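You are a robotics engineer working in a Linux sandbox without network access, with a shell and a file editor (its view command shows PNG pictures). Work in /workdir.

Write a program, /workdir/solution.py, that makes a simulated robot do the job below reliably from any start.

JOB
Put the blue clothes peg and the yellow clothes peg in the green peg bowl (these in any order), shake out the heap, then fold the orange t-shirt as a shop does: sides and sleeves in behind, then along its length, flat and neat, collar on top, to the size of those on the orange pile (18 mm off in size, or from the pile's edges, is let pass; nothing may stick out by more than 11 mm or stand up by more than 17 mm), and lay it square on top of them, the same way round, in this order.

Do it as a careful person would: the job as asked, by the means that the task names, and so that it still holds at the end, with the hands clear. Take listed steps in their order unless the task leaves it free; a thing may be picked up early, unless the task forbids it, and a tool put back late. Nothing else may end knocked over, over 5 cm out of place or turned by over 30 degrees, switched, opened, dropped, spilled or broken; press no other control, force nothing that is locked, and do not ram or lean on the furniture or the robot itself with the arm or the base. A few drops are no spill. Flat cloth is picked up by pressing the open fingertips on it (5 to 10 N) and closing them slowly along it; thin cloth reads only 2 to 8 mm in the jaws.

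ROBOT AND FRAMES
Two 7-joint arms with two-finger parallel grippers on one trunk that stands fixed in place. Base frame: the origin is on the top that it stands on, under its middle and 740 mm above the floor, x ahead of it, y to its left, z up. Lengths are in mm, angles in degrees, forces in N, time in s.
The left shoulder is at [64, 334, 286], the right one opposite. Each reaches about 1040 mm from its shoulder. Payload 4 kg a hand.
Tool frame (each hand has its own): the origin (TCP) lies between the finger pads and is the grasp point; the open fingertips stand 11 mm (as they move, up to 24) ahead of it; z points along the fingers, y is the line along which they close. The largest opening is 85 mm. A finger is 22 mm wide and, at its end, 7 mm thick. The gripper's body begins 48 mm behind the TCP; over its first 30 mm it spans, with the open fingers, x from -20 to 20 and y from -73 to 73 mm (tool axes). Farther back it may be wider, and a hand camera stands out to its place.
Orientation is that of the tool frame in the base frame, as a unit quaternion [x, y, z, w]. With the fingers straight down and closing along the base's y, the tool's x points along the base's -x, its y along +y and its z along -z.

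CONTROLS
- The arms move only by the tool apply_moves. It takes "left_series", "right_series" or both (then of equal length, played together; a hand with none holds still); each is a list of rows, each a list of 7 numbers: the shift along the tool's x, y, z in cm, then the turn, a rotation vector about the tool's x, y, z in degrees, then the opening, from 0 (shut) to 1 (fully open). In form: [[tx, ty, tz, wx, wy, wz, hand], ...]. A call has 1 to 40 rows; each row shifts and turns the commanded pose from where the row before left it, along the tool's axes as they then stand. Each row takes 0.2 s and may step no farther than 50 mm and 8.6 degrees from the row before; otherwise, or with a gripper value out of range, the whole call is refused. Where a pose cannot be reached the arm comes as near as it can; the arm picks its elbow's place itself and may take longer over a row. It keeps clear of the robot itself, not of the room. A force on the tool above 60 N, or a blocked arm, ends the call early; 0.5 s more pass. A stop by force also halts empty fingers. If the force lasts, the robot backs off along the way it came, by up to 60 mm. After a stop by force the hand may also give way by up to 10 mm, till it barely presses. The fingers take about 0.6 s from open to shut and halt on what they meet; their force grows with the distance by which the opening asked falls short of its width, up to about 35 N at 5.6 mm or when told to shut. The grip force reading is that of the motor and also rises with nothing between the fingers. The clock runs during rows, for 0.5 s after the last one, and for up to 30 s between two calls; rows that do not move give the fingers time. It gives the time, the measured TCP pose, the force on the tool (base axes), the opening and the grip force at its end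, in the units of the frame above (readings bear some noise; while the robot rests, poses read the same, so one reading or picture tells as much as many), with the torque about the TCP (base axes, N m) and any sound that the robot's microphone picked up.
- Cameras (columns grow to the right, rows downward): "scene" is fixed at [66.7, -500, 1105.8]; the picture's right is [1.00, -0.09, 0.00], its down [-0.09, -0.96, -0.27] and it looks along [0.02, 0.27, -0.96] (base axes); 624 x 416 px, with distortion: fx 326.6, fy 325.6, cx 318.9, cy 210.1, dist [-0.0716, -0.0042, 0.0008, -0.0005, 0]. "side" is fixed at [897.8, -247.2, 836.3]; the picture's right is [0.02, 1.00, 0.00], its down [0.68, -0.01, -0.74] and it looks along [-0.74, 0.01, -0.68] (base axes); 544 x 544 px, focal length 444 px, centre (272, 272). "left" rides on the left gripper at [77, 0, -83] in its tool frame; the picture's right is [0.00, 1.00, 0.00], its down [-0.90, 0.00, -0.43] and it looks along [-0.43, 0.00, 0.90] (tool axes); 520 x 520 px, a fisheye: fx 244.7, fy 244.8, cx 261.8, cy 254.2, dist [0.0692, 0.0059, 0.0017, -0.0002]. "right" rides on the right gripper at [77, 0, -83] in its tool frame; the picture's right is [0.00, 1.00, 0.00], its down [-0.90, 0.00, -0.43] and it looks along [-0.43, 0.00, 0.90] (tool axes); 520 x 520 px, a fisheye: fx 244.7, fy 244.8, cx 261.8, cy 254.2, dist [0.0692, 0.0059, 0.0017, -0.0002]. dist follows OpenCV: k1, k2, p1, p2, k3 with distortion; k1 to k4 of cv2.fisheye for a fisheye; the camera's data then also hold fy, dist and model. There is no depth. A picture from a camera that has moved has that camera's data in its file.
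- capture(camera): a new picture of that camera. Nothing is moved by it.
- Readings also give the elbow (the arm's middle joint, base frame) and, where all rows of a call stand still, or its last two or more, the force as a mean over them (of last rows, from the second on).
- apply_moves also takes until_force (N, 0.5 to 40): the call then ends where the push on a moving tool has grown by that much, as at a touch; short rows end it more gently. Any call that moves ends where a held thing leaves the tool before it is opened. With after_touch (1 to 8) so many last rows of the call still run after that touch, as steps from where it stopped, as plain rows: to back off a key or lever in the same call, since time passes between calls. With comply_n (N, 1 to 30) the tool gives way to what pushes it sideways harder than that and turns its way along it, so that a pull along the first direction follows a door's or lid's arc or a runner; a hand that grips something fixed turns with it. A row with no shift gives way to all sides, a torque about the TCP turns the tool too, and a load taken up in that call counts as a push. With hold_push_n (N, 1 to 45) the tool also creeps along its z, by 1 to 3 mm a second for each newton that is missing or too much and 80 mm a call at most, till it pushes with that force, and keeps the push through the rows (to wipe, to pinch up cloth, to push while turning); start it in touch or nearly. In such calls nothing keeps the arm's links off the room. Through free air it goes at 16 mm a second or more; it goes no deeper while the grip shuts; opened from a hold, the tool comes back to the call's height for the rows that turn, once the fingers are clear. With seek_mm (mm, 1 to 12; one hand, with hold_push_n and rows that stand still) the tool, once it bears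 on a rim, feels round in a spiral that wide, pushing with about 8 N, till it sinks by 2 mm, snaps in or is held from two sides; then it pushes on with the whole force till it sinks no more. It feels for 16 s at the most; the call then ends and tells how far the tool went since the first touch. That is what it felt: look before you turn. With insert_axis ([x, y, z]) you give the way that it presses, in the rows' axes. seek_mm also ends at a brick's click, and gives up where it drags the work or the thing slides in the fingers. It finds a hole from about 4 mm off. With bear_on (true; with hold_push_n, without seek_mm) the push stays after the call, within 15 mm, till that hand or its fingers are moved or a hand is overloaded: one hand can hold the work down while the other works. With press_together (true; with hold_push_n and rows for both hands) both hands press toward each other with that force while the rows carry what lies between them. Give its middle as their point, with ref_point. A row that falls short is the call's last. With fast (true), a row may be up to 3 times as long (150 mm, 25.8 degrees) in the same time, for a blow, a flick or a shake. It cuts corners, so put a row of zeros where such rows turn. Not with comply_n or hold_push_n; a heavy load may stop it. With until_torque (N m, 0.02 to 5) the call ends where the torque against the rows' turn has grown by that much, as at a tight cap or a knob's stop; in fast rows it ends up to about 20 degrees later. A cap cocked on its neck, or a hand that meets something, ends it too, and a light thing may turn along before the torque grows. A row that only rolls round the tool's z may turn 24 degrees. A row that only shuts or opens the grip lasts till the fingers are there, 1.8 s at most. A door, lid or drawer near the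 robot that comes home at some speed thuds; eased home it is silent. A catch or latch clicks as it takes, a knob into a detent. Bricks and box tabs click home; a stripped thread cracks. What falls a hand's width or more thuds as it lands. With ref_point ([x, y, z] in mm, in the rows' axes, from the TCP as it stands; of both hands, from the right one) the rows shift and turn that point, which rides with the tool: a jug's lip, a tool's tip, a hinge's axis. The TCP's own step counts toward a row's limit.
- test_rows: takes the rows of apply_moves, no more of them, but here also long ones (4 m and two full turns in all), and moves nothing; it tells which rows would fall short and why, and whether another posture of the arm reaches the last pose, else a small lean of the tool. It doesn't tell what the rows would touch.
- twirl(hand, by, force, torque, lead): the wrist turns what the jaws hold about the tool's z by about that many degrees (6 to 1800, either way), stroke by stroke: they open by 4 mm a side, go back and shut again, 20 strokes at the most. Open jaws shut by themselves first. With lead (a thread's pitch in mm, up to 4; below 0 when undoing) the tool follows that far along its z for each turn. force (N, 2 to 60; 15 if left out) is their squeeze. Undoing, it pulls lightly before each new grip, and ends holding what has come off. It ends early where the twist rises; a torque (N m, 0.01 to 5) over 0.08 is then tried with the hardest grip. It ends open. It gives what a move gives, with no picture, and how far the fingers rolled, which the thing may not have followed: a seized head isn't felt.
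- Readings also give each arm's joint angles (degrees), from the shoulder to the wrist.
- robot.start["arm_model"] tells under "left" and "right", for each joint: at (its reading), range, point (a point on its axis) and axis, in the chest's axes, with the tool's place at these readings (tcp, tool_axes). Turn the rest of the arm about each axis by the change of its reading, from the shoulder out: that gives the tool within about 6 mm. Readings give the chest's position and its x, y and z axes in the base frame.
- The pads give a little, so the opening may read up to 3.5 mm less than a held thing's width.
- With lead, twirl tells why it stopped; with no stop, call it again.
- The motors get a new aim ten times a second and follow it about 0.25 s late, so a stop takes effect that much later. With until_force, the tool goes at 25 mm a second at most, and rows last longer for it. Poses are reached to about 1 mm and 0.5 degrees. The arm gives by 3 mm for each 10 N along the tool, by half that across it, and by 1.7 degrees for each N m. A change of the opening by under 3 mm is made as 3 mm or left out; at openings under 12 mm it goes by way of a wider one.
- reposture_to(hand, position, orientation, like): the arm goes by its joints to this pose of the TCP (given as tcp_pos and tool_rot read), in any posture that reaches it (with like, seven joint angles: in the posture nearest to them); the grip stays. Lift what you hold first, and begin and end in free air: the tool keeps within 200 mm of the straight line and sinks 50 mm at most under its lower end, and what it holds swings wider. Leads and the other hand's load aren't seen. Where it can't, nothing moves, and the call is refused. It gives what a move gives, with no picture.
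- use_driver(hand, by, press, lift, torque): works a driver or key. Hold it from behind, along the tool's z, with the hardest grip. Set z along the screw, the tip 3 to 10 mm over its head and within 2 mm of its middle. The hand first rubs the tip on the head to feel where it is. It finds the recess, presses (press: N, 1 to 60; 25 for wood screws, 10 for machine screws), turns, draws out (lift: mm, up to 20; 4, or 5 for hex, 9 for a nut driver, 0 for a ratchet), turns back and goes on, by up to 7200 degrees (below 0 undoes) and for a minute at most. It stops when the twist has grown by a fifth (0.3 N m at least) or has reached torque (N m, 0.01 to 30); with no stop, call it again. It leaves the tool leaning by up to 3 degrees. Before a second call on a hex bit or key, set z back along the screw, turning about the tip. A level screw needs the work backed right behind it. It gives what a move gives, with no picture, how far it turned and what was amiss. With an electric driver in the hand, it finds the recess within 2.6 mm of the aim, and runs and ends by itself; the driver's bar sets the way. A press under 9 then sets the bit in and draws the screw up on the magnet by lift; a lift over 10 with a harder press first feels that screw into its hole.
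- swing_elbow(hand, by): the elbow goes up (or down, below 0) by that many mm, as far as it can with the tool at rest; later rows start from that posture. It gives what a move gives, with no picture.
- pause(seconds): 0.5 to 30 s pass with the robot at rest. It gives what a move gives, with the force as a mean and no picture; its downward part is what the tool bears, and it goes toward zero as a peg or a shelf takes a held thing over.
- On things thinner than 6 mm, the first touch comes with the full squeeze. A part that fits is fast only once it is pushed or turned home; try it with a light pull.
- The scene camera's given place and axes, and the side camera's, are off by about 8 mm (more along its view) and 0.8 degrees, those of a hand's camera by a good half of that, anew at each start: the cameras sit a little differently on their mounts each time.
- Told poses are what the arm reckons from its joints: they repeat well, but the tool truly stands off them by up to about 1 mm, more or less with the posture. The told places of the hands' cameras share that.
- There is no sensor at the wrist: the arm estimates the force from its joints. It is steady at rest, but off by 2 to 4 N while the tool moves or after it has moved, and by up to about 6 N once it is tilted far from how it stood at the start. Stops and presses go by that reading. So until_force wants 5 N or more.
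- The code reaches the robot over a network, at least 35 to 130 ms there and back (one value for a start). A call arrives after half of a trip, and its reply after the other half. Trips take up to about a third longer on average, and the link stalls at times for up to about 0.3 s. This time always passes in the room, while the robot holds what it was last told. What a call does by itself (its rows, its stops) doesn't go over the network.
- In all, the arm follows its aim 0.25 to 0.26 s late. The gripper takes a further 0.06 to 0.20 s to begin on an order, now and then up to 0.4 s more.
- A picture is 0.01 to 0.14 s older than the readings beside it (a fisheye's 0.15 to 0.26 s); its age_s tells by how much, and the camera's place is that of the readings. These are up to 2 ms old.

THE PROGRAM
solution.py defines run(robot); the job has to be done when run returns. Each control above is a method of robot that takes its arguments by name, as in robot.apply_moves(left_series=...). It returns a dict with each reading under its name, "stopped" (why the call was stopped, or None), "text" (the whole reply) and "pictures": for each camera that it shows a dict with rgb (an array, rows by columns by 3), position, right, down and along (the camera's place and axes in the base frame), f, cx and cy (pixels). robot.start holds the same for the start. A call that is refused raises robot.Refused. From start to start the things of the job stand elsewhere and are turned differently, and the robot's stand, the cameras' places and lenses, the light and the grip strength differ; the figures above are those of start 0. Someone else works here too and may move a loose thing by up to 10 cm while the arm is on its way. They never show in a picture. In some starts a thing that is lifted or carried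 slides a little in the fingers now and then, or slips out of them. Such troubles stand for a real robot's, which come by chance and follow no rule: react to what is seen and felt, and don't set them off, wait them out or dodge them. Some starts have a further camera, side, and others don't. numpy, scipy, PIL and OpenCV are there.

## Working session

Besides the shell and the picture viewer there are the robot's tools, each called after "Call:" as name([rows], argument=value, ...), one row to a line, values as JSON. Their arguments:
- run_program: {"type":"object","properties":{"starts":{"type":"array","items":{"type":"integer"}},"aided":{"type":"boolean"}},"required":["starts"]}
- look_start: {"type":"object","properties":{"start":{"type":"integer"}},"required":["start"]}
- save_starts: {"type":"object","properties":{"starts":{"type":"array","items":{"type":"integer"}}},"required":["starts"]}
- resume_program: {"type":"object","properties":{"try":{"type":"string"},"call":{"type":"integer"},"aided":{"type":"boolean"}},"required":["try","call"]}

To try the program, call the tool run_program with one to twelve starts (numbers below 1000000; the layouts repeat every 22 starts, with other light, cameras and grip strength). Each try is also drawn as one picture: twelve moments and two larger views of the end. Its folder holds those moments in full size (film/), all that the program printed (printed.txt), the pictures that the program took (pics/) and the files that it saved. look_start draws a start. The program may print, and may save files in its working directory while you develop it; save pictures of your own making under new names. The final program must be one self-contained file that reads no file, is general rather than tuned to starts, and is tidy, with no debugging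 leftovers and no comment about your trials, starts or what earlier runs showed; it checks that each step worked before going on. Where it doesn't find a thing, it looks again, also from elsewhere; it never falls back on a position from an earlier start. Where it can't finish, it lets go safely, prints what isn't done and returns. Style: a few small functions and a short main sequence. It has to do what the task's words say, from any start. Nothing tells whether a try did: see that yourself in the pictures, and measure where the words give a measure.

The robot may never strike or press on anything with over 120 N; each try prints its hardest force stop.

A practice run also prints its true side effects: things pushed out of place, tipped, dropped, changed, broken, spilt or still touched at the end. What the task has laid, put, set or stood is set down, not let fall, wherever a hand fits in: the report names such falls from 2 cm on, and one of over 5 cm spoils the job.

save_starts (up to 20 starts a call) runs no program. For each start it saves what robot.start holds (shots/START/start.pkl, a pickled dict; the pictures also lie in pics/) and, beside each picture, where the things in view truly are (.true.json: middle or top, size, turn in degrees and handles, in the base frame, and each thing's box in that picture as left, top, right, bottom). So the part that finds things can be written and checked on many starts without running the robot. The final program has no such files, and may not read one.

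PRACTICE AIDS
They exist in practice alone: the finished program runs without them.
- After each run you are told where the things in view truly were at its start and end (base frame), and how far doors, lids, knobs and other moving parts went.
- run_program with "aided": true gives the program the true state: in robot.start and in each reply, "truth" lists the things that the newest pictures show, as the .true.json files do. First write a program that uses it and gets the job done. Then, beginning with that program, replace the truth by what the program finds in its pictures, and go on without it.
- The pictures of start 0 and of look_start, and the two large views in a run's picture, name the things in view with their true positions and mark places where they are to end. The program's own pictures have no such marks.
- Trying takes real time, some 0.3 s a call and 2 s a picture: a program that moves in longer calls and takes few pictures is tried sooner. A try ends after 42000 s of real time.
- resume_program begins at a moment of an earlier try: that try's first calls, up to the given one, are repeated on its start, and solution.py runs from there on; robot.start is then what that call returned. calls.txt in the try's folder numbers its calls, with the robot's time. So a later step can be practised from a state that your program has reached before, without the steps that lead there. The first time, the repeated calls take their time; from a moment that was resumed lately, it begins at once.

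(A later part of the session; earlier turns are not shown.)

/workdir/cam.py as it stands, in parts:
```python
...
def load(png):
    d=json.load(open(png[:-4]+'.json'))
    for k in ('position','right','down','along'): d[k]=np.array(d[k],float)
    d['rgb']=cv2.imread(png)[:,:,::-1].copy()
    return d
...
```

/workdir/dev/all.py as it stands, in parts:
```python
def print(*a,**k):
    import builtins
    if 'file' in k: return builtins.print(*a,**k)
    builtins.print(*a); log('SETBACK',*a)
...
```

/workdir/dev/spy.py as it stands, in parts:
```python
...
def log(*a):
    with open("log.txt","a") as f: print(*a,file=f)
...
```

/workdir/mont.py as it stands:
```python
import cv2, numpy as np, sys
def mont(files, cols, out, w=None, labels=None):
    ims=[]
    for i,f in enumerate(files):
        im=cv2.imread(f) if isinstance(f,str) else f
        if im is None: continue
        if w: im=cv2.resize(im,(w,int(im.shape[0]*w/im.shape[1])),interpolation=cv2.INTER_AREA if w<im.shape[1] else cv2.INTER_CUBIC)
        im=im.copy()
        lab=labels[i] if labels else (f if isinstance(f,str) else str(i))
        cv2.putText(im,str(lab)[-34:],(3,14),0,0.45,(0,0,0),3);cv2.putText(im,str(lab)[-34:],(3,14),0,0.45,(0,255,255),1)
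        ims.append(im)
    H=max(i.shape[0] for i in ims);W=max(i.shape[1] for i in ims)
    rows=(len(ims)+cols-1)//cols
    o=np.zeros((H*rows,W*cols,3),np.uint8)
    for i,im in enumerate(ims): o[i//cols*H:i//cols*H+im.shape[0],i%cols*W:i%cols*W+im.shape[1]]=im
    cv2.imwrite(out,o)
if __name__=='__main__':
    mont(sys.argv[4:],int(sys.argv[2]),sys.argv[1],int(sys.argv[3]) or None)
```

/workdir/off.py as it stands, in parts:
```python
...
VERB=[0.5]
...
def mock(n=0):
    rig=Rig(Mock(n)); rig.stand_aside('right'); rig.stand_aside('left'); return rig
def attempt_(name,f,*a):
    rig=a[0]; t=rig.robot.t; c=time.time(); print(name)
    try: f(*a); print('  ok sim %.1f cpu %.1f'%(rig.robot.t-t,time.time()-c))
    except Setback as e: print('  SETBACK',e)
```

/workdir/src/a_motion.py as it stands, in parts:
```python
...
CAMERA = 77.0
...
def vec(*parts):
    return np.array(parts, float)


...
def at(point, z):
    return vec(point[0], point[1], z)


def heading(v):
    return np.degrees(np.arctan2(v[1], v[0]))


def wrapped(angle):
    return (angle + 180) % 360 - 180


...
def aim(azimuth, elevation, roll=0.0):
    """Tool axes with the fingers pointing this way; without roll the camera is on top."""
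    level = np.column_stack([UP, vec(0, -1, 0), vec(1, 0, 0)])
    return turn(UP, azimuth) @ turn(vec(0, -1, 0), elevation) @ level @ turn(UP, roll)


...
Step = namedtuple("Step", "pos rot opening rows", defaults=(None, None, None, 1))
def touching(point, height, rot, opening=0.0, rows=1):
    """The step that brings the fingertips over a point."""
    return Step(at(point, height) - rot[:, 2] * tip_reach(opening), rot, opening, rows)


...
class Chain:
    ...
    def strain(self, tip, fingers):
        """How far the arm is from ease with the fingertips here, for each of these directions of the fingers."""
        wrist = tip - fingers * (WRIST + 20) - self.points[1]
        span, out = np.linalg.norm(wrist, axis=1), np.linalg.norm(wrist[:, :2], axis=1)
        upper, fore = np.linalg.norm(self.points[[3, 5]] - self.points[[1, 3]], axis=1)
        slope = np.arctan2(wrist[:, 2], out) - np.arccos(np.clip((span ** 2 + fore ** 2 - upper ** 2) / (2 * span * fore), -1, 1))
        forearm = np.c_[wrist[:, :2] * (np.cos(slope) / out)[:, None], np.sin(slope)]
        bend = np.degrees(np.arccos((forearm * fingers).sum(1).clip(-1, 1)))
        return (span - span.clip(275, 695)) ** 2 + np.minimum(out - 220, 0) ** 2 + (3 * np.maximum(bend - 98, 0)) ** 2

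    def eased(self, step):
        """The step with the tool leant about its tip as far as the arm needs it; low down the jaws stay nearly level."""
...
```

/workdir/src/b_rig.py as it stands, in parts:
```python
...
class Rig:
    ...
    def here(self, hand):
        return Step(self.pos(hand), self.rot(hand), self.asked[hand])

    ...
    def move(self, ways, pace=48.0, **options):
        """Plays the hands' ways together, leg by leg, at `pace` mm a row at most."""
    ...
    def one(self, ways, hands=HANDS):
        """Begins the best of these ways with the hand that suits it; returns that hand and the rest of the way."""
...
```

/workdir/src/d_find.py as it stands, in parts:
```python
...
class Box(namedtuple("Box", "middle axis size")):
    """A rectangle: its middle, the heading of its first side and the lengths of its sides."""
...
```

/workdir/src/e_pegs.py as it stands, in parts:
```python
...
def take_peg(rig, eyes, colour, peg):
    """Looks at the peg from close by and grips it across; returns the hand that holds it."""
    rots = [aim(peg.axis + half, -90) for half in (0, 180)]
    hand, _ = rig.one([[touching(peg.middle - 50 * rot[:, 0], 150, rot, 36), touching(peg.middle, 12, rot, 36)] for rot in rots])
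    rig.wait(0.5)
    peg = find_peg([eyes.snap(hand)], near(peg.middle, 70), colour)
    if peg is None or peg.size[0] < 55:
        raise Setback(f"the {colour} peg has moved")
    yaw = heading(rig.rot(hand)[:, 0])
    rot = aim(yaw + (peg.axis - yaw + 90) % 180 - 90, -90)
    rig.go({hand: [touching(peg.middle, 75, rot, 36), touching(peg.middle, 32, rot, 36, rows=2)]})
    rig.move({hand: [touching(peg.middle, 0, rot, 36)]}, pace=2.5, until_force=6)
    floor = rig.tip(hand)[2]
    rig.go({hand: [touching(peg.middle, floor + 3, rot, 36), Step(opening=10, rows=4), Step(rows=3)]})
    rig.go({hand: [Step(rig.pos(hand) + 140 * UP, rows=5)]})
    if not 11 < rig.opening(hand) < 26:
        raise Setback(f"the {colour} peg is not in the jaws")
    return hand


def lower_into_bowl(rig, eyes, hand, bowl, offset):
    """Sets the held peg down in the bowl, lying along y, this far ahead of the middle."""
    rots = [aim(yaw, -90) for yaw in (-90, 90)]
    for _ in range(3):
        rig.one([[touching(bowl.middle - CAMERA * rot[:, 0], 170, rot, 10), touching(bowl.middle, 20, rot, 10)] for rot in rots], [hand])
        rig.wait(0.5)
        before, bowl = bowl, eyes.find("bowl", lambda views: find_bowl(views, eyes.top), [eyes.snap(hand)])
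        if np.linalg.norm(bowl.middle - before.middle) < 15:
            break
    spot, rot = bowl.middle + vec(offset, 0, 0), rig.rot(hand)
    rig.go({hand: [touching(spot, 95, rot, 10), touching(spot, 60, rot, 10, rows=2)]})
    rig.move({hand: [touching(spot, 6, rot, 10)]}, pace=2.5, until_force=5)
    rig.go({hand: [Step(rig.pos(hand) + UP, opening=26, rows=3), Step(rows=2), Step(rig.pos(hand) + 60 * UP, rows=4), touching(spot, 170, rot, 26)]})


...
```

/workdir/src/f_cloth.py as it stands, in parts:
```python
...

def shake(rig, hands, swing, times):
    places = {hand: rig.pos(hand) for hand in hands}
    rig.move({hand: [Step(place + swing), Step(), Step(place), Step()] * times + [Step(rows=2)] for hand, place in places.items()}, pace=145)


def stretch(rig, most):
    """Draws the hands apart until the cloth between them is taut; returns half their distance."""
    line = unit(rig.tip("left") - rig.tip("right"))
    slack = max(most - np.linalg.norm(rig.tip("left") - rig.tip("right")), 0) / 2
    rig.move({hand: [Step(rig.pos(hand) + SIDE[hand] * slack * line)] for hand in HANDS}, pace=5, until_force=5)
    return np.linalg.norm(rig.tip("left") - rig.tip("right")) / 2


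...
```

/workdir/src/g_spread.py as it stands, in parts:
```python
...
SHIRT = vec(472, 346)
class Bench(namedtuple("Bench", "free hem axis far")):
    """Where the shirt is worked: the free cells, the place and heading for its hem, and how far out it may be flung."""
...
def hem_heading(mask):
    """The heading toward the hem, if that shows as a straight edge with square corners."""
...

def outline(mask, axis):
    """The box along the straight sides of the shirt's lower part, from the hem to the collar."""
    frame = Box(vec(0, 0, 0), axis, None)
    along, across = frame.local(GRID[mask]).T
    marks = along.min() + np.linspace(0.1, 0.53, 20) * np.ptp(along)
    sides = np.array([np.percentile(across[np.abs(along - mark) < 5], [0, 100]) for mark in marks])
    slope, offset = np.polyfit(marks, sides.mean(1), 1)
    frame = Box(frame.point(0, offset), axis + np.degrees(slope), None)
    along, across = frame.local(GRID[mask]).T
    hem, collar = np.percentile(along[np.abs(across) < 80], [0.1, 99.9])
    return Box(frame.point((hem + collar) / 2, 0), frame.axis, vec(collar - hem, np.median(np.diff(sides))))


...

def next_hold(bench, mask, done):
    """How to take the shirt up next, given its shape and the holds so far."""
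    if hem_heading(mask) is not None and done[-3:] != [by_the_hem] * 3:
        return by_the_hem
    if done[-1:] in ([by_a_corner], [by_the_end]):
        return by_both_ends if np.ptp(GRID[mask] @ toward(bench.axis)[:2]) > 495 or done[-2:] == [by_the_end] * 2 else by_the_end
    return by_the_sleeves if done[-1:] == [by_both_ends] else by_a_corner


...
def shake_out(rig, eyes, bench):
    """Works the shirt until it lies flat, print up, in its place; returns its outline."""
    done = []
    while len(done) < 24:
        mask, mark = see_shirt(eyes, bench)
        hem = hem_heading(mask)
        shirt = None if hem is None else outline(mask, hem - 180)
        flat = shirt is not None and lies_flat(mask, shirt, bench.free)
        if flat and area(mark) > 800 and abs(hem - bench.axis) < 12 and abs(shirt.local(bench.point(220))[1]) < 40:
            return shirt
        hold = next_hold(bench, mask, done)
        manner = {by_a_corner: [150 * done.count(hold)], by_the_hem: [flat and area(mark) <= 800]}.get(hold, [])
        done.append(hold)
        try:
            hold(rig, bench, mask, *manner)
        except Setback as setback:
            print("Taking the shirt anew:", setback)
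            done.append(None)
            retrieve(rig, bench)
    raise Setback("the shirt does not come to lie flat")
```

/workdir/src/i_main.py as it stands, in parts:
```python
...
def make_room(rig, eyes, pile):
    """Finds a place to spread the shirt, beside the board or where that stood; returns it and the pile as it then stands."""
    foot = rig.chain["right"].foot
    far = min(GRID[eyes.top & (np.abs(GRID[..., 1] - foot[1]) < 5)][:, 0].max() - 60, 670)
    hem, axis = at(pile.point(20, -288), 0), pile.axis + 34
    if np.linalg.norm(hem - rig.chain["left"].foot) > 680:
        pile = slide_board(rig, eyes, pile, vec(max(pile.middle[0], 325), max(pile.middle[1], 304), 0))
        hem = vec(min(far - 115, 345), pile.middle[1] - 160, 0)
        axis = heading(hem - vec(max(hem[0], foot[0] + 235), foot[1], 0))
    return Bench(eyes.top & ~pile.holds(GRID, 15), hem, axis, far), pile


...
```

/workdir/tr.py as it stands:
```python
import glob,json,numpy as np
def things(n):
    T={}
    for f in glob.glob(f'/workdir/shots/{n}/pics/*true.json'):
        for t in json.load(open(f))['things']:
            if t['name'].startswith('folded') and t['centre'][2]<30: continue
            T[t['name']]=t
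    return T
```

View /workdir/pics/t.png

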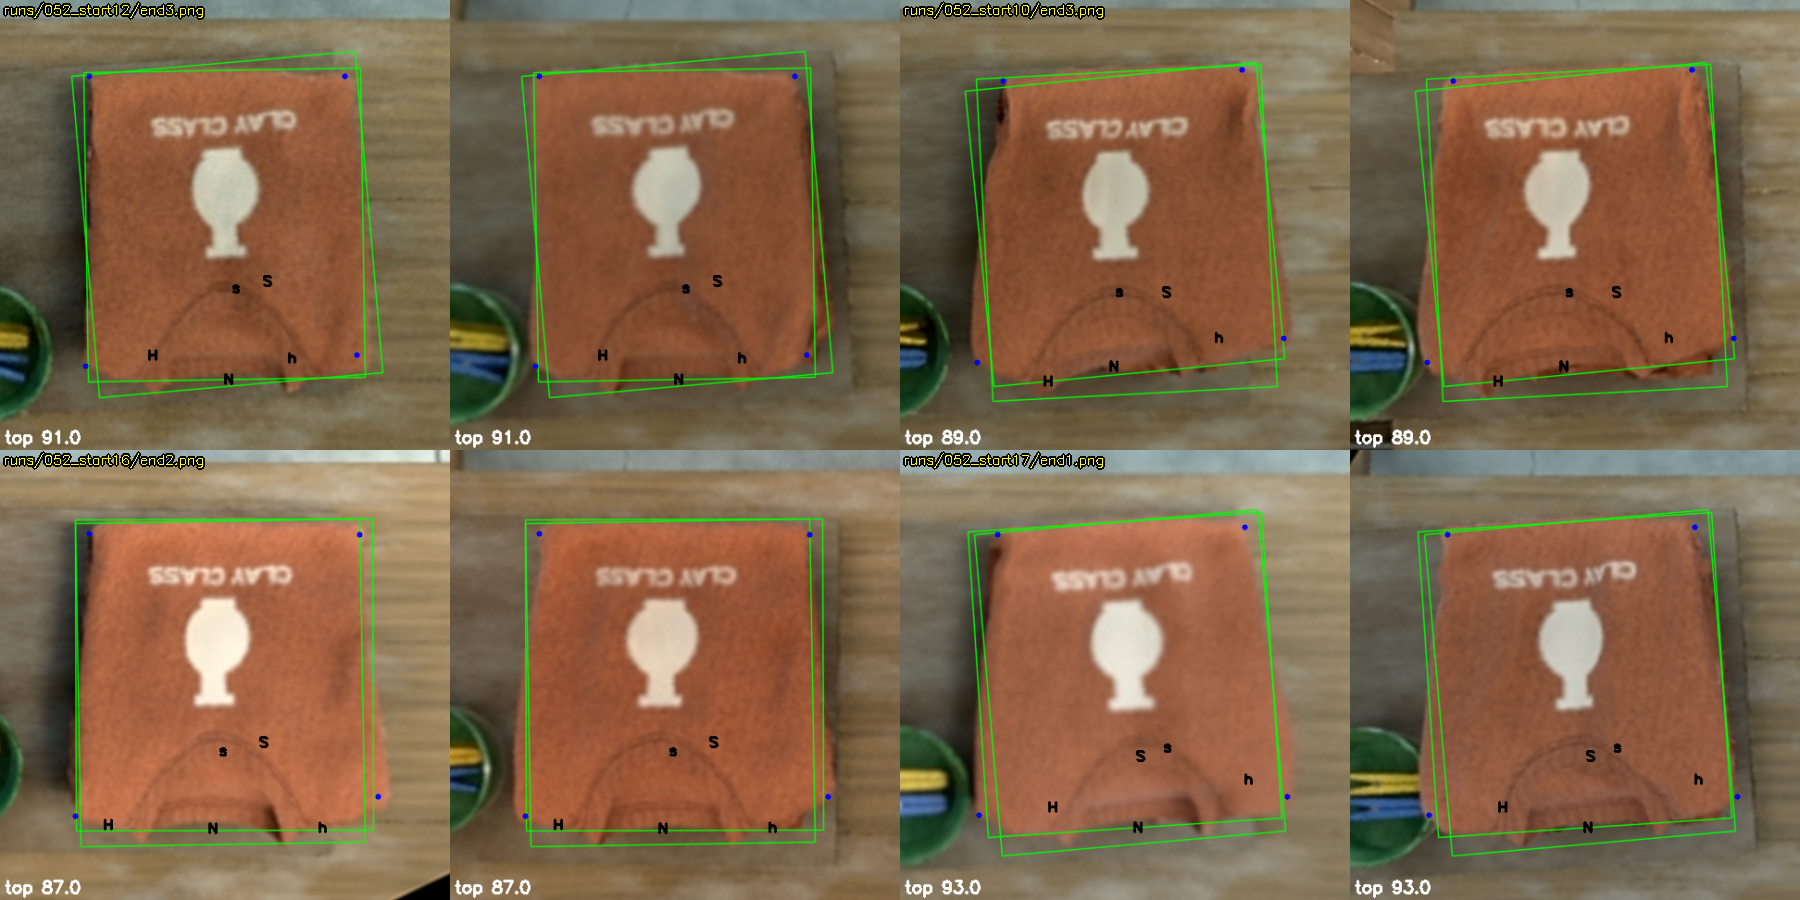

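```bash
cd /workdir && for n in 12 10 16 17; do echo == $n; grep -a -B2 "^SHIRT" runs/052_start$n/log.txt | grep -a "SHIRT" | tail -3; grep -a " T \|STEP lay\|STEP check\|find_pile" runs/052_start$n/log.txt | grep -a -B2 -A9 "STEP lay" | cut -c1-170; done; tail -1 runs/052_start17/caps.jsonl | python3 -c "
import json,sys
for t in json.load(sys.stdin)['truth']:
    if 'shirt' in t['name']: print(t)"; python3 mont.py pics/t.png 4 480 $(for n in 12 10 16 17; do ls runs/052_start$n/v*.png | tail -3 | head -1; done; for n in 12 10 16 17; do ls runs/052_start$n/v*.png | tail -1; done)
```

```text
== 12
SHIRT 90 [346, -63, 0] ax-89.4 [484, 352] print 4196.0 [86, 1]
SHIRT None [326, -64, 0] ax-89.5 [491, 266] print 4844.0 [84, 46]
SHIRT None [345, -61, 0] ax-89.6 [494, 200] print 5764.0 [87, 0]
      T [[389,177,2],[315,172,2],[397,-210,5],[339,-199,14]] neck [352,-300,2] open 0.54 top 24.0 C[[451,-285],[448,180],[244,174],[250,-291]]
   > find_pile [373, 311, 48] ax4.0 [230, 209]
STEP lay_on_pile
      T [[389,177,2],[315,172,2],[397,-210,5],[340,-199,14]] neck [352,-300,2] open 0.54 top 23.0 C[[451,-285],[448,180],[245,174],[249,-291]]
      T [[389,177,2],[315,172,2],[397,-210,5],[340,-199,14]] neck [352,-300,2] open 0.54 top 23.0 C[[451,-285],[448,180],[245,174],[249,-290]]
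      T [[388,176,2],[314,169,2],[397,-210,5],[340,-199,14]] neck [352,-300,2] open 0.53 top 23.0 C[[451,-285],[446,179],[243,171],[249,-290]]
      T [[384,162,2],[305,151,2],[399,-194,5],[341,-183,13]] neck [353,-282,2] open 0.49 top 30.0 C[[450,-265],[436,166],[237,148],[250,-272]]
      T [[266,259,67],[247,344,76],[245,274,155],[270,298,142]] neck [240,298,83] open 0.1 top 319.0 C[[275,389],[193,390],[186,218],[293,210]]
      T [[284,258,63],[281,365,65],[336,282,88],[328,304,64]] neck [267,308,55] open 0.25 top 98.0 C[[482,224],[479,414],[268,415],[279,211]]
      T [[282,258,61],[280,365,64],[333,282,87],[327,304,63]] neck [266,309,55] open 0.26 top 96.0 C[[485,222],[485,415],[266,415],[275,211]]
STEP check_stack
   > find_pile [376, 311, 81] ax1.9 [226, 211]
== 10
SHIRT 96 [356, -59, 0] ax-85.4 [482, 351] print 4196.0 [92, -5]
SHIRT None [341, -58, 0] ax-86.1 [489, 268] print 4632.0 [93, 39]
SHIRT None [365, -57, 0] ax-85.8 [490, 200] print 5160.0 [92, -10]
      T [[384,184,2],[313,177,1],[420,-192,5],[330,-209,2]] neck [378,-291,2] open 0.53 top 24.0 C[[484,-265],[445,184],[252,177],[286,-298]]
   > find_pile [358, 310, 50] ax1.9 [229, 208]
STEP lay_on_pile
      T [[384,183,2],[313,176,1],[420,-192,4],[330,-209,2]] neck [378,-291,2] open 0.53 top 23.0 C[[484,-265],[445,184],[252,176],[286,-298]]
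      T [[386,167,2],[310,155,1],[420,-174,5],[330,-194,2]] neck [379,-272,2] open 0.48 top 30.0 C[[487,-244],[442,168],[250,153],[291,-279]]
      T [[229,245,71],[222,356,70],[223,279,151],[248,315,146]] neck [213,318,96] open 0.09 top 322.0 C[[267,209],[263,394],[185,419],[182,218]]
      T [[280,243,76],[246,372,69],[313,283,86],[312,317,64]] neck [259,322,66] open 0.26 top 96.0 C[[467,218],[467,404],[259,426],[279,196]]
      T [[279,244,74],[246,372,67],[312,283,86],[312,317,63]] neck [258,323,66] open 0.27 top 95.0 C[[478,225],[472,406],[259,426],[277,196]]
STEP check_stack
   > find_pile [363, 314, 78] ax4.8 [225, 220]
      T [[281,244,72],[245,371,67],[312,282,65],[313,317,61]] neck [256,321,64] open 0.27 top 93.0 C[[479,224],[472,406],[259,425],[282,198]]
      T [[278,243,72],[245,372,67],[312,282,71],[313,317,61]] neck [256,323,63] open 0.27 top 93.0 C[[479,224],[472,406],[259,425],[277,194]]
== 16
SHIRT 90 [320, -62, 0] ax-91.9 [473, 346] print 4120.0 [82, 0]
SHIRT None [305, -57, 0] ax-92.8 [487, 262] print 4880.0 [86, 40]
SHIRT None [323, -59, 0] ax-92.5 [491, 202] print 5540.0 [85, -7]
      T [[378,175,4],[293,179,2],[374,-205,8],[274,-205,1]] neck [308,-296,3] open 0.54 top 23.0 C[[438,174],[234,183],[218,-281],[417,-280]]
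   > find_pile [316, 311, 49] ax-0.1 [228, 209]
STEP lay_on_pile
      T [[378,175,4],[293,179,2],[374,-205,8],[274,-205,1]] neck [308,-296,3] open 0.54 top 23.0 C[[438,174],[234,183],[218,-280],[417,-280]]
      T [[378,175,4],[293,179,2],[374,-205,8],[274,-205,1]] neck [308,-296,3] open 0.54 top 22.0 C[[438,174],[235,183],[218,-280],[417,-280]]
      T [[378,155,4],[289,159,2],[376,-189,9],[275,-190,1]] neck [310,-280,2] open 0.49 top 29.0 C[[437,153],[233,161],[220,-264],[422,-259]]
      T [[190,251,70],[187,379,75],[192,288,147],[220,315,136]] neck [174,327,83] open 0.09 top 321.0 C[[223,213],[229,400],[141,420],[135,231]]
      T [[204,236,70],[208,397,59],[270,281,74],[264,311,62]] neck [203,320,55] open 0.28 top 90.0 C[[424,210],[425,410],[215,422],[224,198]]
      T [[205,235,70],[208,397,59],[270,280,74],[264,310,62]] neck [204,320,55] open 0.29 top 89.0 C[[427,208],[428,411],[215,422],[227,194]]
STEP check_stack
   > find_pile [321, 309, 74] ax0.1 [236, 225]
      T [[206,235,71],[208,396,59],[270,280,73],[264,310,62]] neck [205,318,55] open 0.29 top 89.0 C[[433,213],[428,411],[214,422],[225,198]]
== 17
SHIRT 90 [331, -60, 0] ax-92.3 [467, 352] print 4124.0 [77, 4]
SHIRT None [317, -50, 0] ax-92.5 [489, 266] print 4776.0 [87, 45]
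SHIRT None [340, -51, 0] ax-92.0 [490, 202] print 5772.0 [88, -2]
      T [[389,188,2],[308,168,9],[370,-194,7],[324,-177,17]] neck [336,-288,2] open 0.53 top 26.0 C[[449,185],[243,180],[238,-275],[427,-283]]
   > find_pile [373, 312, 49] ax4.1 [230, 210]
STEP lay_on_pile
      T [[389,188,2],[308,168,9],[370,-193,7],[324,-177,17]] neck [336,-288,2] open 0.53 top 26.0 C[[449,185],[243,180],[238,-275],[427,-283]]
      T [[394,169,2],[303,150,10],[370,-180,7],[324,-164,17]] neck [335,-271,2] open 0.49 top 29.0 C[[451,164],[244,163],[239,-257],[430,-262]]
      T [[269,237,64],[252,364,83],[249,299,131],[268,275,135]] neck [228,302,82] open 0.11 top 320.0 C[[306,213],[299,397],[189,412],[191,199]]
      T [[298,222,62],[277,371,64],[317,304,69],[324,282,65]] neck [262,305,55] open 0.28 top 93.0 C[[485,225],[480,410],[271,426],[287,192]]
      T [[298,222,60],[277,371,63],[316,304,69],[323,283,64]] neck [262,306,55] open 0.28 top 93.0 C[[489,225],[483,412],[271,426],[285,193]]
STEP check_stack
   > find_pile [377, 316, 76] ax3.8 [231, 223]
   > find_pile [377, 316, 76] ax3.8 [231, 222]
      T [[281,-18,60],[268,132,63],[304,63,69],[309,41,64]] neck [250,67,55] open 0.28 top 93.0 C[[473,-26],[477,162],[265,187],[267,-47]]
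{'name': 'orange t-shirt', 'centre': [395.0, -91.0, 68.0], 'corners': [[508.0, -178.0, 74.0], [500.0, 9.0, 70.0], [287.0, 21.0, 72.0], [304.0, -212.0, 73.0]], 'top_z': 92.0, 'own_corners': [[316.0, -183.0, 60.0], [293.0, -34.0, 63.0], [334.0, -101.0, 69.0], [340.0, -122.0, 64.0]], 'lies_open': 0.28, 'neck': [280.0, -100.0, 55.0]}
{'name': 'folded orange t-shirt', 'centre': [389.0, -93.0, 43.0], 'size': [215.0, 244.0, 21.0], 'yaw': 95.0, 'tilt': 0, 'foot_top_z': [33.0, 53.0]}
{'name': 'folded orange t-shirt', 'centre': [384.0, -99.0, 22.0], 'size': [215.0, 244.0, 21.0], 'yaw': 93.0, 'tilt': 0, 'foot_top_z': [12.0, 33.0]}
{'name': 'shirt board', 'centre': [378.0, -26.0, 6.0], 'size': [380.0, 300.0, 12.0], 'yaw': 94.0, 'tilt': 0, 'foot_top_z': [0.0, 12.0]}
```

View /workdir/pics/t.png

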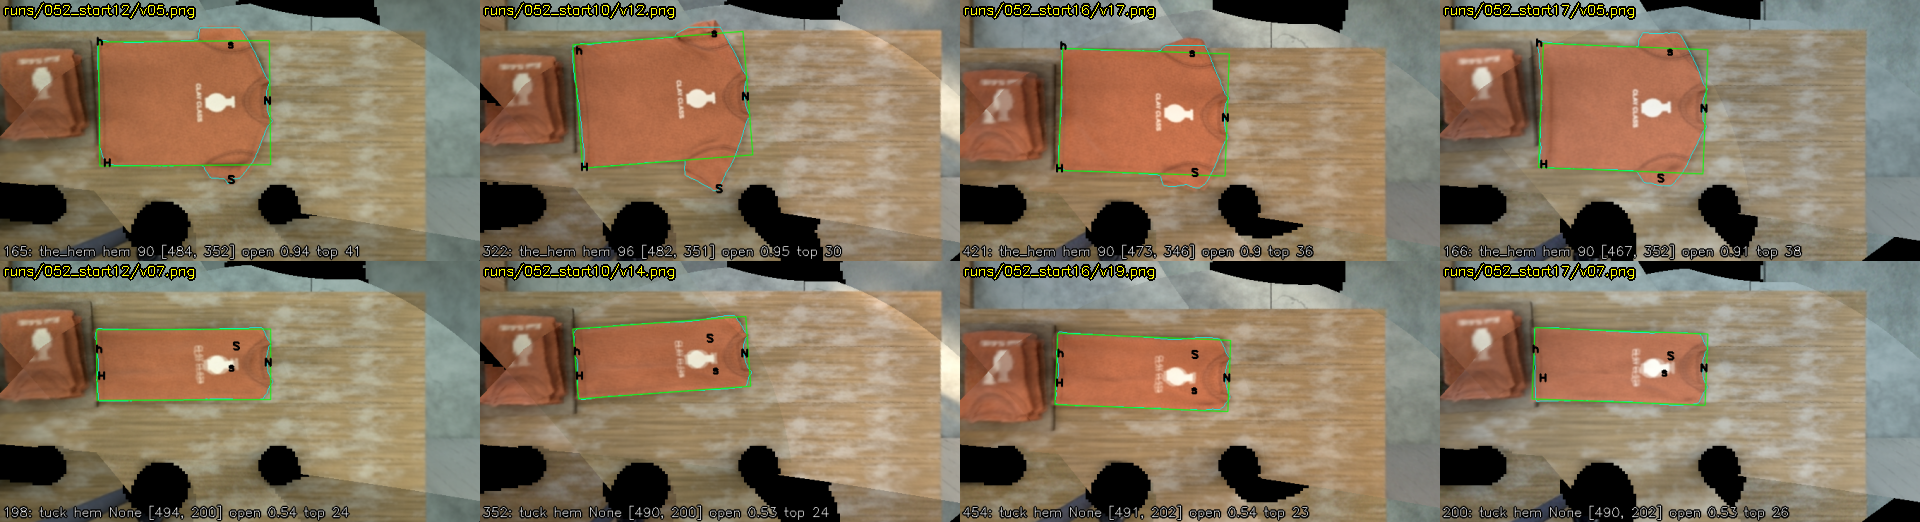

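```bash
cd /workdir && sed -n '/STEP take_peg/,/SETBACK/p' runs/052_start15/log.txt | head -22 | cut -c1-150; grep -a -i "short\|reach" runs/052_start15/texts.txt | head -2 | cut -c1-500; echo; grep -a "STEP\|SETB\|BENCH\|find_table\|find_pile" runs/052_start14/log.txt | cut -c1-70 | sed 's/SETBACK Taking the shirt anew: a place is out of reach/X/' | tr '\n' '|'; python3 mont.py pics/t.png 5 390 $(ls runs/052_start14/v*.png | head -20)
```

```text
STEP take_peg
   plan right room 1.00 way [] of 1 cpu 0.02
   plan left room 0.41 way [] of 2 cpu 0.03
   plan left room 1.00 way [] of 1 cpu 0.01
   plan right room 0.15 way [] of 2 cpu 0.04
14 [32|34] repos   L[228,215,173] o85.3 F[0,-2,-2] q[12,1,-19,135,-3,48,-153]
15 [33|35] apply   L[228,214,172] o36.0 F[1,-1,-2] q[12,1,-19,135,-2,48,-154]
16 [34|36] pause  
17 [34|37] captu left 
   > find_peg [199, 256, 20] ax123.2 [67, 17]
18 [36|38] apply   L[211,239,129] o36.0 F[0,-1,0] q[-1,4,-31,145,2,33,-155]
SETBACK Taking the peg anew: a move fell short
STEP take_peg
   plan right room 1.00 way [] of 1 cpu 0.01
   plan left room 0.41 way [] of 2 cpu 0.03
   plan left room 1.00 way [] of 1 cpu 0.01
   plan right room 0.14 way [] of 2 cpu 0.03
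33 [62|62] repos   L[228,215,173] o50.0 F[0,-1,-2] q[11,1,-20,135,-2,48,-153]
34 [64|63] apply   L[228,215,173] o36.0 F[-1,0,-2] q[11,1,-20,135,-2,48,-153]
35 [65|64] pause  
36 [65|65] captu left 
   > find_peg [199, 256, 20] ax123.1 [68, 17]
18 apply_moves ['left hand out of reach, approached as far as the arm can: row 2 (row 2: joint 4 at its end (1 is at the shoulder); short by 37.0 mm and 2.0 degrees)', "left joints allow a turn about the tool's z of: [360.0, -20.0]"]
37 apply_moves ['left hand out of reach, approached as far as the arm can: row 2 (row 2: joint 4 at its end (1 is at the shoulder); short by 37.0 mm and 2.0 degrees)', "left joints allow a turn about the tool's z of: [360.0, -20.0]"]

   > find_table [231, -167, 0] ax0.0 [904, 1212]|   > find_table [92, -179, 0] ax0.0 [626, 1236]|   > find_pile [238, -124, 48] ax2.9 [230, 206]|STEP take_peg|STEP take_peg|   > find_pile [238, -125, 46] ax2.9 [232, 207]|STEP push_board|   > find_pile [303, 151, 49] ax-0.6 [230, 206]|STEP push_board|   > find_pile [332, 315, 49] ax-4.0 [231, 206]|BENCH [239, 155, 0] 96.58354546076906 354.0 pile [332, 315, 49] ax-4.0|STEP by_a_corner|STEP by_the_end|STEP by_the_end|STEP by_both_ends|STEP by_the_sleeves|STEP by_the_hem|STEP by_the_hem|X|STEP by_the_hem|X|STEP by_the_hem|X|STEP by_the_hem|X|STEP by_the_hem|X|STEP by_the_hem|X|STEP by_the_hem|X|STEP by_the_hem|X|STEP by_the_hem|X|   > find_pile [332, 314, 49] ax-4.0 [231, 209]|STEP push_board|   > find_pile None|   > find_pile None|SETBACK Not done: the shirt is not folded neatly on the pile (the pile|
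```

View /workdir/pics/t.png

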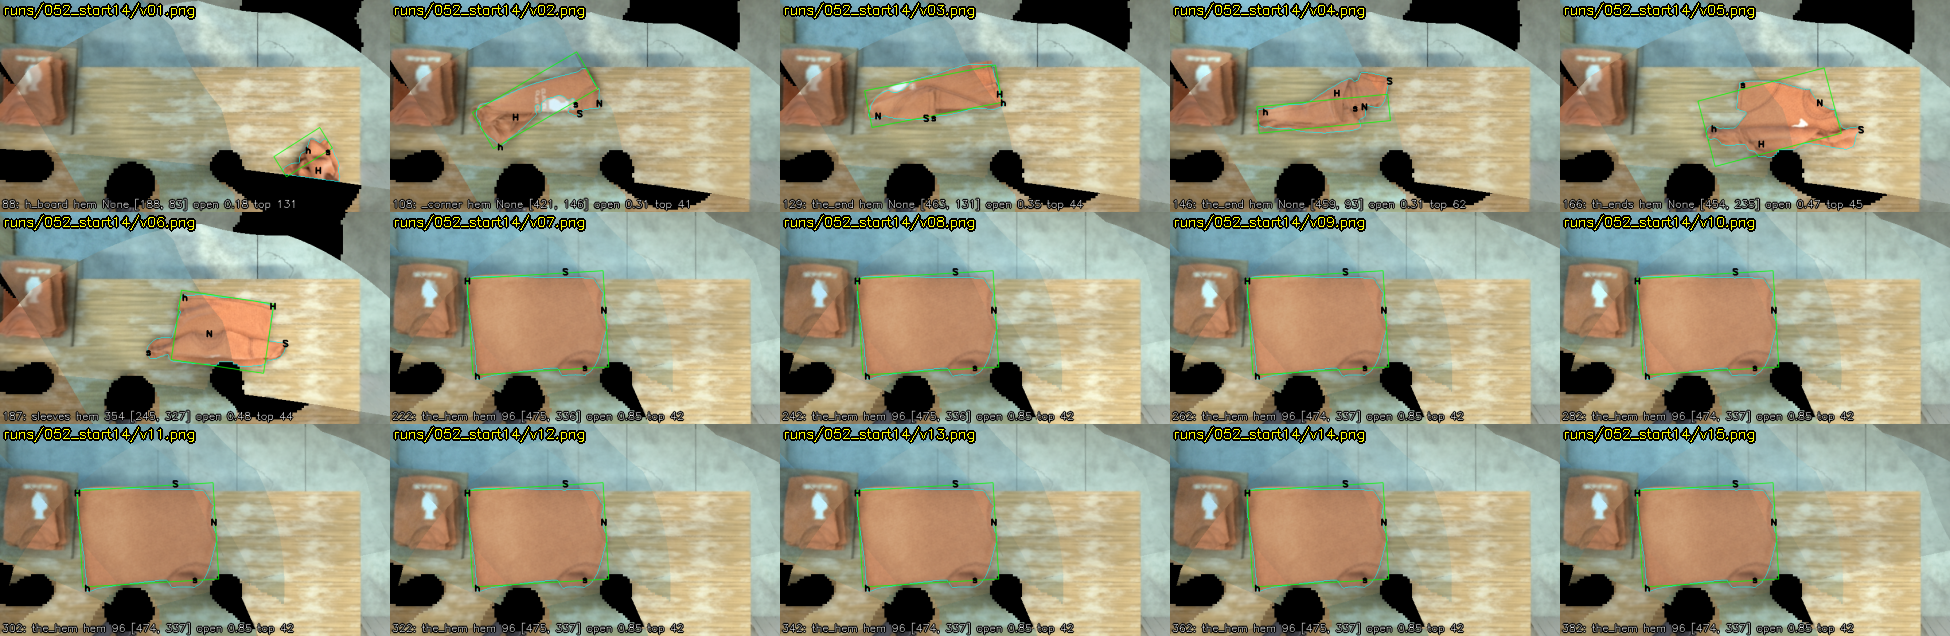

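```bash
cd /workdir && cat > t15.py <<'E'
import glob,re
for f in sorted(glob.glob('runs/0[345]*/log.txt')):
    L=[l.strip() for l in open(f,errors='ignore') if l.startswith(('SHIRT','STEP','SETB'))]
    out=[]
    for i,l in enumerate(L):
        if l=='STEP by_the_hem' and i>1 and i+1<len(L) and L[i-1].startswith('SHIRT') and L[i+1].startswith('SHIRT'):
            g=lambda s:(re.search(r'\[(\d+), (\d+)\] print (\d+)',s) or [0,0,0,0])
            a,b=g(L[i-1]),g(L[i+1]); out.append(f"{L[i-2][-5:]} {a[1]}x{a[2]} p{a[3]}->{b[1]}x{b[2]} p{b[3]}")
    if out: print(f[5:-8],' | '.join(out))
E
./py t15.py; cat > t16.py <<'E'
from off import *
VERB[0]=.5
rig=mock(14); m=np.load('runs/052_start14/m07.npz')['mask']
for hem,ax in (((239,155),96.6),((255,140),94),((262,110),94)):
    b=Bench(None,at(hem,0),ax,354); mm=np.roll(m,((hem[0]-239)//2,(hem[1]-155)//2),(0,1))
    for t in (False,True): attempt_(f'{hem} {t}',by_the_hem,rig,b,mm,t)
    attempt_('first flip',by_the_hem,rig,b,np.load('runs/052_start14/m06.npz')['mask'],True)
E
./py t16.py; grep -a -B6 -A3 "SETBACK" runs/052_start10/log.txt | cut -c1-190; grep -a -i "short\|reach" runs/052_start1[0267]/texts.txt | cut -c1-250
```

```text
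042_start4 eeves 333x339 p0->467x350 p4096
043_start11 eeves 332x340 p0->468x346 p4076
043_start21 eeves 327x343 p0->477x354 p0 | e_hem 477x354 p0->474x348 p4132
043_start6 eeves 348x341 p0->481x354 p4112
043_start7 eeves 335x339 p908->474x346 p0 | e_hem 474x346 p0->471x348 p4252
043_start8 eeves 322x335 p0->469x352 p4104
043_start9 eeves 358x342 p0->472x351 p4064
044_start4 eeves 361x342 p0->473x352 p4032
052_start10 eeves 387x336 p0->484x351 p0 | e_hem 484x351 p0->482x351 p4196
052_start12 eeves 357x336 p0->484x352 p4196
052_start14 eeves 245x327 p136->475x336 p0
052_start16 _ends 340x348 p296->438x350 p4292 | e_hem 438x350 p4292->439x353 p4228 | e_hem 439x353 p4228->437x352 p4212 | eeves 317x329 p0->473x346 p4120
052_start17 eeves 347x343 p0->467x352 p4124
(239, 155) False
   left room -0.96 at leg 12.50 miss 0 alone -0.96 q[91, 8, -9, 124, 34, 38, -133] p[95, -50, 213] z[27, -31, -91]
   right room 0.28 at leg 10.75 miss 0 alone 1.11 q[8, 12, -44, 74, 40, 103, -44] p[437, -209, 479] z[33, -41, -85]
  SETBACK a place is out of reach
(239, 155) True
   left room -0.96 at leg 12.50 miss 0 alone -0.96 q[-19, -32, -89, 123, -35, 39, -59] p[95, -50, 213] z[27, -31, -91]
   right room 0.40 at leg 12.00 miss 0 alone 0.40 q[13, 33, -56, 75, 47, 111, 122] p[436, -157, 361] z[12, -51, -85]
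  SETBACK a place is out of reach
first flip
   left room -0.86 at leg 3.00 miss 0 alone 0.64 q[65, 74, -11, 39, -6, 42, -145] p[302, -467, 20] z[-6, -50, -87]
   right room -0.86 at leg 3.00 miss 0 alone 1.61 q[10, 36, -24, 131, 44, 20, 11] p[336, -187, 23] z[0, 0, -100]
  SETBACK a place is out of reach
(255, 140) False
   left room 0.12 at leg 10.88 miss 0 alone 1.05 q[46, 17, -53, 75, 21, 57, -103] p[120, -250, 469] z[4, -61, -79]
   right room 0.12 at leg 10.88 miss 0 alone 0.82 q[4, 14, -50, 75, 44, 106, 133] p[437, -231, 470] z[29, -48, -83]
  ok sim 34.0 cpu 4.5
(255, 140) True
   left room 0.12 at leg 10.88 miss 0 alone 1.05 q[46, 17, -53, 75, 21, 57, -103] p[120, -250, 469] z[4, -61, -79]
   right room 0.12 at leg 10.88 miss 0 alone 0.82 q[4, 14, -50, 75, 44, 106, 133] p[437, -231, 470] z[29, -48, -83]
  ok sim 40.7 cpu 3.1
first flip
   right room -1.03 at leg 3.00 miss 0 alone 1.57 q[18, 34, -12, 132, 26, 16, 30] p[336, -187, 23] z[0, 0, -100]
  SETBACK a place is out of reach
(262, 110) False
   left room -0.27 at leg 10.75 miss 0 alone 0.65 q[90, 15, 10, 69, -7, 58, -83] p[127, -280, 478] z[4, -61, -79]
   right room -0.27 at leg 10.75 miss 0 alone 0.43 q[-12, 18, -69, 73, 49, 111, 134] p[444, -261, 479] z[26, -47, -84]
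  SETBACK a place is out of reach
(262, 110) True
   left room -0.52 at leg 10.88 miss 0 alone 0.97 q[64, 17, -27, 70, 10, 56, -94] p[127, -280, 469] z[4, -61, -79]
   right room -0.52 at leg 10.88 miss 0 alone 0.97 q[5, 13, -39, 74, 40, 104, 142] p[445, -261, 470] z[24, -49, -84]
  SETBACK a place is out of reach
first flip
   left room -1.03 at leg 3.00 miss 0 alone 0.64 q[62, 75, -20, 38, 5, 42, -149] p[302, -467, 20] z[-6, -50, -87]
   right room -1.03 at leg 3.00 miss 0 alone 1.61 q[10, 36, -24, 131, 44, 20, 11] p[336, -187, 23] z[0, 0, -100]
  SETBACK a place is out of reach
160 [298|2108] apply   L[173,-86,538] o2.4 F[0,1,2] q[47,3,-22,67,-8,87,-70] R[505,-94,536] o3.3 F[0,-1,1] q[29,20,-26,49,37,101,-48]
      T [[522,-98,519],[159,-95,517],[138,-80,169],[514,-73,142]] neck [325,-96,67] open 0.11 top 532.0 C[[520,-136],[515,-65],[136,-70],[143,-142]]
161 [305|2203] apply   L[173,-87,538] o2.4 F[3,2,4] q[46,3,-24,66,-8,87,-70] R[504,-94,536] o3.3 F[-3,-1,1] q[57,18,24,50,16,96,-37]
      T [[522,-98,519],[159,-96,518],[137,-77,169],[509,-71,142]] neck [324,-87,67] open 0.11 top 532.0 C[[528,-125],[515,-70],[134,-66],[145,-139]]
162 [306|2234] apply   L[175,-224,534] o2.4 F[1,3,2] q[54,13,-26,64,-2,68,-77] R[505,-232,535] o3.3 F[0,0,0] q[54,13,27,61,29,96,-32]
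      T [[521,-243,519],[162,-236,515],[129,-305,172],[526,-295,144]] neck [329,-292,68] open 0.22 top 531.0 C[[518,-340],[526,-241],[153,-242],[142,-347]]
SETBACK Taking the shirt anew: a move fell short
163 [308|2288] apply   L[176,-223,534] o50.4 F[-1,2,1] q[53,12,-26,64,-2,68,-77]
      T [[522,-242,519],[571,-203,214],[520,-251,5],[582,-267,144]] neck [525,-250,28] open 0.09 top 531.0 C[[566,-298],[574,-194],[410,-211],[444,-309]]
   plan left room 1.00 way [] of 1 cpu 0.01
runs/052_start10/texts.txt:162 apply_moves ['left hand out of reach, approached as far as the arm can: row 1 (row 1: the arm would meet the other arm; short by 4.0 mm and 0.0 degrees)', "left joints allow a turn about the tool's z of: [0.0, 0.0]", "r
runs/052_start10/texts.txt:205 apply_moves ['left hand out of reach, approached as far as the arm can: row 1 (row 1: joint 4 at its end (1 is at the shoulder); short by 45.0 mm and 0.0 degrees)', "left joints allow a turn about the tool's z of: [170.
runs/052_start10/texts.txt:312 apply_moves ['right hand out of reach, approached as far as the arm can: row 1 (row 1: joint 6 at its end (1 is at the shoulder); short by 7.0 mm and 0.0 degrees)', "left joints allow a turn about the tool's z of: [240.
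runs/052_start16/texts.txt:115 apply_moves ['left hand out of reach, approached as far as the arm can: row 1 (row 1: joint 4 at its end (1 is at the shoulder); short by 35.0 mm and 0.0 degrees)', "left joints allow a turn about the tool's z of: [180.
runs/052_start16/texts.txt:329 apply_moves ['left hand out of reach, approached as far as the arm can: row 1 (row 1: joint 4 at its end (1 is at the shoulder); short by 37.0 mm and 0.0 degrees)', "left joints allow a turn about the tool's z of: [170.
runs/052_start16/texts.txt:347 apply_moves ['left hand out of reach, approached as far as the arm can: row 1 (row 1: joint 4 at its end (1 is at the shoulder); short by 38.0 mm and 0.0 degrees)', "left joints allow a turn about the tool's z of: [170.
```

```bash
cd /workdir && python3 - <<'E'
p='src/a_motion.py'; s=open(p).read()
s=s.replace('''        return (span - span.clip(275, 695)) ** 2 + np.minimum(out - 220, 0) ** 2 + (3 * np.maximum(bend - 98, 0)) ** 2
''','''        from_mast = np.linalg.norm((wrist + self.points[1])[:, :2], axis=1)
        return (np.maximum([span - 695, 275 - span, 220 - out, 3 * (bend - 98), 2 * (135 - from_mast)], 0) ** 2).sum(0)
''')
open(p,'w').write(s)
p='src/f_cloth.py'; s=open(p).read()
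a=s.index('def shake('); b=s.index('def stretch')
s=s[:a]+'''def shake(rig, hands, swing, times):
    rests = {hand: rig.here(hand) for hand in hands}
    rig.move({hand: [rig.chain[hand].eased(rest._replace(pos=rest.pos + swing)), Step(), rest, Step()] * times + [Step(rows=2)]
              for hand, rest in rests.items()}, pace=145)


'''+s[b:]
open(p,'w').write(s)
p='src/e_pegs.py'; s=open(p).read()
s=s.replace('''    yaw = heading(rig.rot(hand)[:, 0])
    rot = aim(yaw + (peg.axis - yaw + 90) % 180 - 90, -90)
''','''    yaw = heading(way[0].rot[:, 0])
    rot = rig.chain[hand].eased(touching(peg.middle, 12, aim(yaw + wrapped(2 * (peg.axis - yaw)) / 2, -90), 36)).rot
''').replace("    hand, _ = rig.one([[touching(peg.middle - 50","    hand, way = rig.one([[touching(peg.middle - 50")
s=s.replace('''        rig.one([[touching(bowl.middle - CAMERA * rot[:, 0], 170, rot, 10), touching(bowl.middle, 20, rot, 10)] for rot in rots], [hand])
''','''        ways = [[touching(bowl.middle - CAMERA * rot[:, 0], 170, rot, 10), touching(bowl.middle, 20, rot, 10)] for rot in rots]
        _, way = rig.one(ways, [hand])
''').replace("vec(offset, 0, 0), rig.rot(hand)","vec(offset, 0, 0), way[0].rot")
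open(p,'w').write(s)
p='src/g_spread.py'; s=open(p).read()
s=s.replace('''def next_hold(bench, mask, done):
    """How to take the shirt up next, given its shape and the holds so far."""
    if hem_heading(mask) is not None and done[-3:] != [by_the_hem] * 3:
''','''def next_hold(bench, mask, flat, done):
    """How to take the shirt up next, given its shape and the holds so far (None after one that failed)."""
    if hem_heading(mask) is not None and [hold for hold in done if hold][-4:].count(by_the_hem) < (4 if flat else 2):
''').replace("next_hold(bench, mask, done)","next_hold(bench, mask, flat, done)")
open(p,'w').write(s)
E
sed -i "/first flip/d; s/((255,140),94),((262,110),94)/((245,150),96),/" t16.py; ./py t16.py
cat > t17.py <<'E'
from off import *
from tr import things
import off
VERB[0]=.3
for n in range(22):
    T=things(n); rig=mock(n); class e: snap=lambda c:None; top=None; find=lambda a,f,v:bowl
    bowl=Box(at(T['green peg bowl']['centre'],45),0,vec(100,100)); out=[]
    for c,o in (('blue',-13),('yellow',13)):
        t=T[c+' clothes peg']; peg=Box(vec(*t['centre']),t['yaw'],vec(68,17)); off.find_peg=lambda *a:peg
        go=rig.move; L=[]
        def mv(w,*a,**k):
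            if 'until_force' in k: L.append(round(np.degrees(np.arccos(min(1,-rig.rot(list(w)[0])[2,2]))))); k.pop('until_force')
            r=go(w,*a,**k)
            for h in w:
                if rig.asked[h]<11: rig.state[h+'_opening']=16
            return r
        rig.move=mv
        try: h=take_peg(rig,e,c,peg); lower_into_bowl(rig,e,h,bowl,o); out.append((h,L))
        except Setback as x: out.append(str(x))
        rig.move=go
    if any(isinstance(o,str) or max(o[1]) for o in out): print(n,out)
E
./py t17.py
```

```text
(239, 155) False
   left room -1.63 at leg 13.50 miss 33 alone -0.10 q[-47, -65, -82, 145, -73, 73, 9] p[81, 115, 50] z[1, -4, -100]
   right room 0.40 at leg 10.75 miss 0 alone 0.80 q[-2, 15, -61, 73, 45, 106, 131] p[437, -209, 479] z[33, -41, -85]
  SETBACK a place is out of reach
(239, 155) True
   left room -1.63 at leg 13.50 miss 33 alone -0.10 q[-47, -65, -82, 145, -73, 73, 9] p[81, 115, 50] z[1, -4, -100]
   right room 0.40 at leg 10.75 miss 0 alone 0.80 q[-2, 15, -61, 73, 45, 106, 131] p[437, -209, 479] z[33, -41, -85]
  SETBACK a place is out of reach
(245, 150) False
   left room -1.37 at leg 12.88 miss 0 alone -1.37 q[-77, -55, -93, 135, -65, 90, 20] p[103, 55, 103] z[-40, -19, -90]
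   right room 0.24 at leg 10.88 miss 0 alone 0.56 q[2, 18, -58, 74, 48, 109, 130] p[439, -214, 469] z[31, -48, -82]
  SETBACK a place is out of reach
(245, 150) True
   left room -1.37 at leg 12.88 miss 0 alone -1.37 q[-77, -55, -93, 135, -65, 90, 20] p[103, 55, 103] z[-40, -19, -90]
   right room 0.24 at leg 10.88 miss 0 alone 0.56 q[2, 18, -58, 74, 48, 109, 130] p[439, -214, 469] z[31, -48, -82]
  SETBACK a place is out of reach  File "/workdir/t17.py", line 6
    T=things(n); rig=mock(n); class e: snap=lambda c:None; top=None; find=lambda a,f,v:bowl
                              ^^^^^
SyntaxError: invalid syntax
```

```bash
cd /workdir && python3 - <<'E'
p='src/a_motion.py'; s=open(p).read()
s=s.replace('''        from_mast = np.linalg.norm((wrist + self.points[1])[:, :2], axis=1)
''','').replace(", 2 * (135 - from_mast)]","]")
open(p,'w').write(s)
p='src/g_spread.py'; s=open(p).read()
s=s.replace('''def outline(mask, axis):
    """The box along the straight sides of the shirt's lower part, from the hem to the collar."""''','''def outline(mask, axis, least=0):
    """The box along the straight sides of the shirt, from the hem to the collar; the outer side may hang out of sight."""''')
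s=s.replace('''    slope, offset = np.polyfit(marks''','''    sides[:, 1] = np.maximum(sides[:, 1], sides[:, 0] + least)
    slope, offset = np.polyfit(marks''').replace("outline(mask, hem - 180)","outline(mask, hem - 180, SHIRT[1])")
open(p,'w').write(s)
p='src/i_main.py'; s=open(p).read()
s=s.replace("vec(min(far - 115, 345),","vec(np.clip(far - 115, 257, 345),")
open(p,'w').write(s)
s=open('t17.py').read().replace("; class e:","\n    class e:"); open('t17.py','w').write(s)
s=open('t16.py').read().replace("((239,155),96.6),((245,150),96),","((257,155),94.5),((257,140),94.5),((264,150),94),"); open('t16.py','w').write(s)
E
./py t16.py; ./py t17.py
```

```text
(257, 155) False
   left room 0.31 at leg 10.88 miss 0 alone 1.09 q[40, 16, -59, 78, 22, 56, -103] p[126, -236, 469] z[5, -61, -79]
   right room 0.31 at leg 10.88 miss 0 alone 1.22 q[17, 11, -29, 74, 37, 101, 138] p[442, -216, 470] z[30, -43, -86]
  ok sim 34.0 cpu 4.6
(257, 155) True
   left room 0.31 at leg 10.88 miss 0 alone 1.09 q[40, 16, -59, 78, 22, 56, -103] p[126, -236, 469] z[5, -61, -79]
   right room 0.31 at leg 10.88 miss 0 alone 1.22 q[17, 11, -29, 74, 37, 101, 138] p[442, -216, 470] z[30, -43, -86]
  ok sim 40.7 cpu 3.1
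(257, 140) False
   left room 0.26 at leg 10.88 miss 0 alone 1.18 q[37, 24, -73, 75, -143, -61, 67] p[126, -251, 469] z[5, -61, -79]
   right room 0.26 at leg 10.88 miss 0 alone 0.43 q[-4, 19, -66, 74, 50, 111, 129] p[442, -229, 470] z[29, -48, -83]
  ok sim 26.8 cpu 4.5
(257, 140) True
   left room 0.14 at leg 10.88 miss 0 alone 1.13 q[45, 17, -53, 75, 22, 57, -103] p[126, -251, 469] z[5, -61, -79]
   right room 0.14 at leg 10.88 miss 0 alone 0.70 q[1, 16, -56, 74, 46, 107, 132] p[442, -229, 470] z[29, -48, -83]
  ok sim 36.5 cpu 3.1
(264, 150) False
   left room 0.27 at leg 10.88 miss 0 alone 1.24 q[42, 16, -55, 77, 20, 56, -101] p[129, -240, 469] z[4, -61, -79]
   right room 0.27 at leg 10.88 miss 0 alone 1.23 q[15, 11, -31, 74, 37, 101, 138] p[446, -222, 470] z[29, -43, -86]
  ok sim 36.5 cpu 4.5
(264, 150) True
   left room 0.27 at leg 10.88 miss 0 alone 1.24 q[42, 16, -55, 77, 20, 56, -101] p[129, -240, 469] z[4, -61, -79]
   right room 0.27 at leg 10.88 miss 0 alone 1.23 q[15, 11, -31, 74, 37, 101, 138] p[446, -222, 470] z[29, -43, -86]
  ok sim 40.7 cpu 3.1
   right room 0.01 at leg 1.00 miss 0 alone 0.01 q[83, 44, -2, 94, 2, 42, 5] p[115, 170, 44] z[0, 0, -100]
15 [('left', [21, 17]), ('right', [0, 0])]
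```

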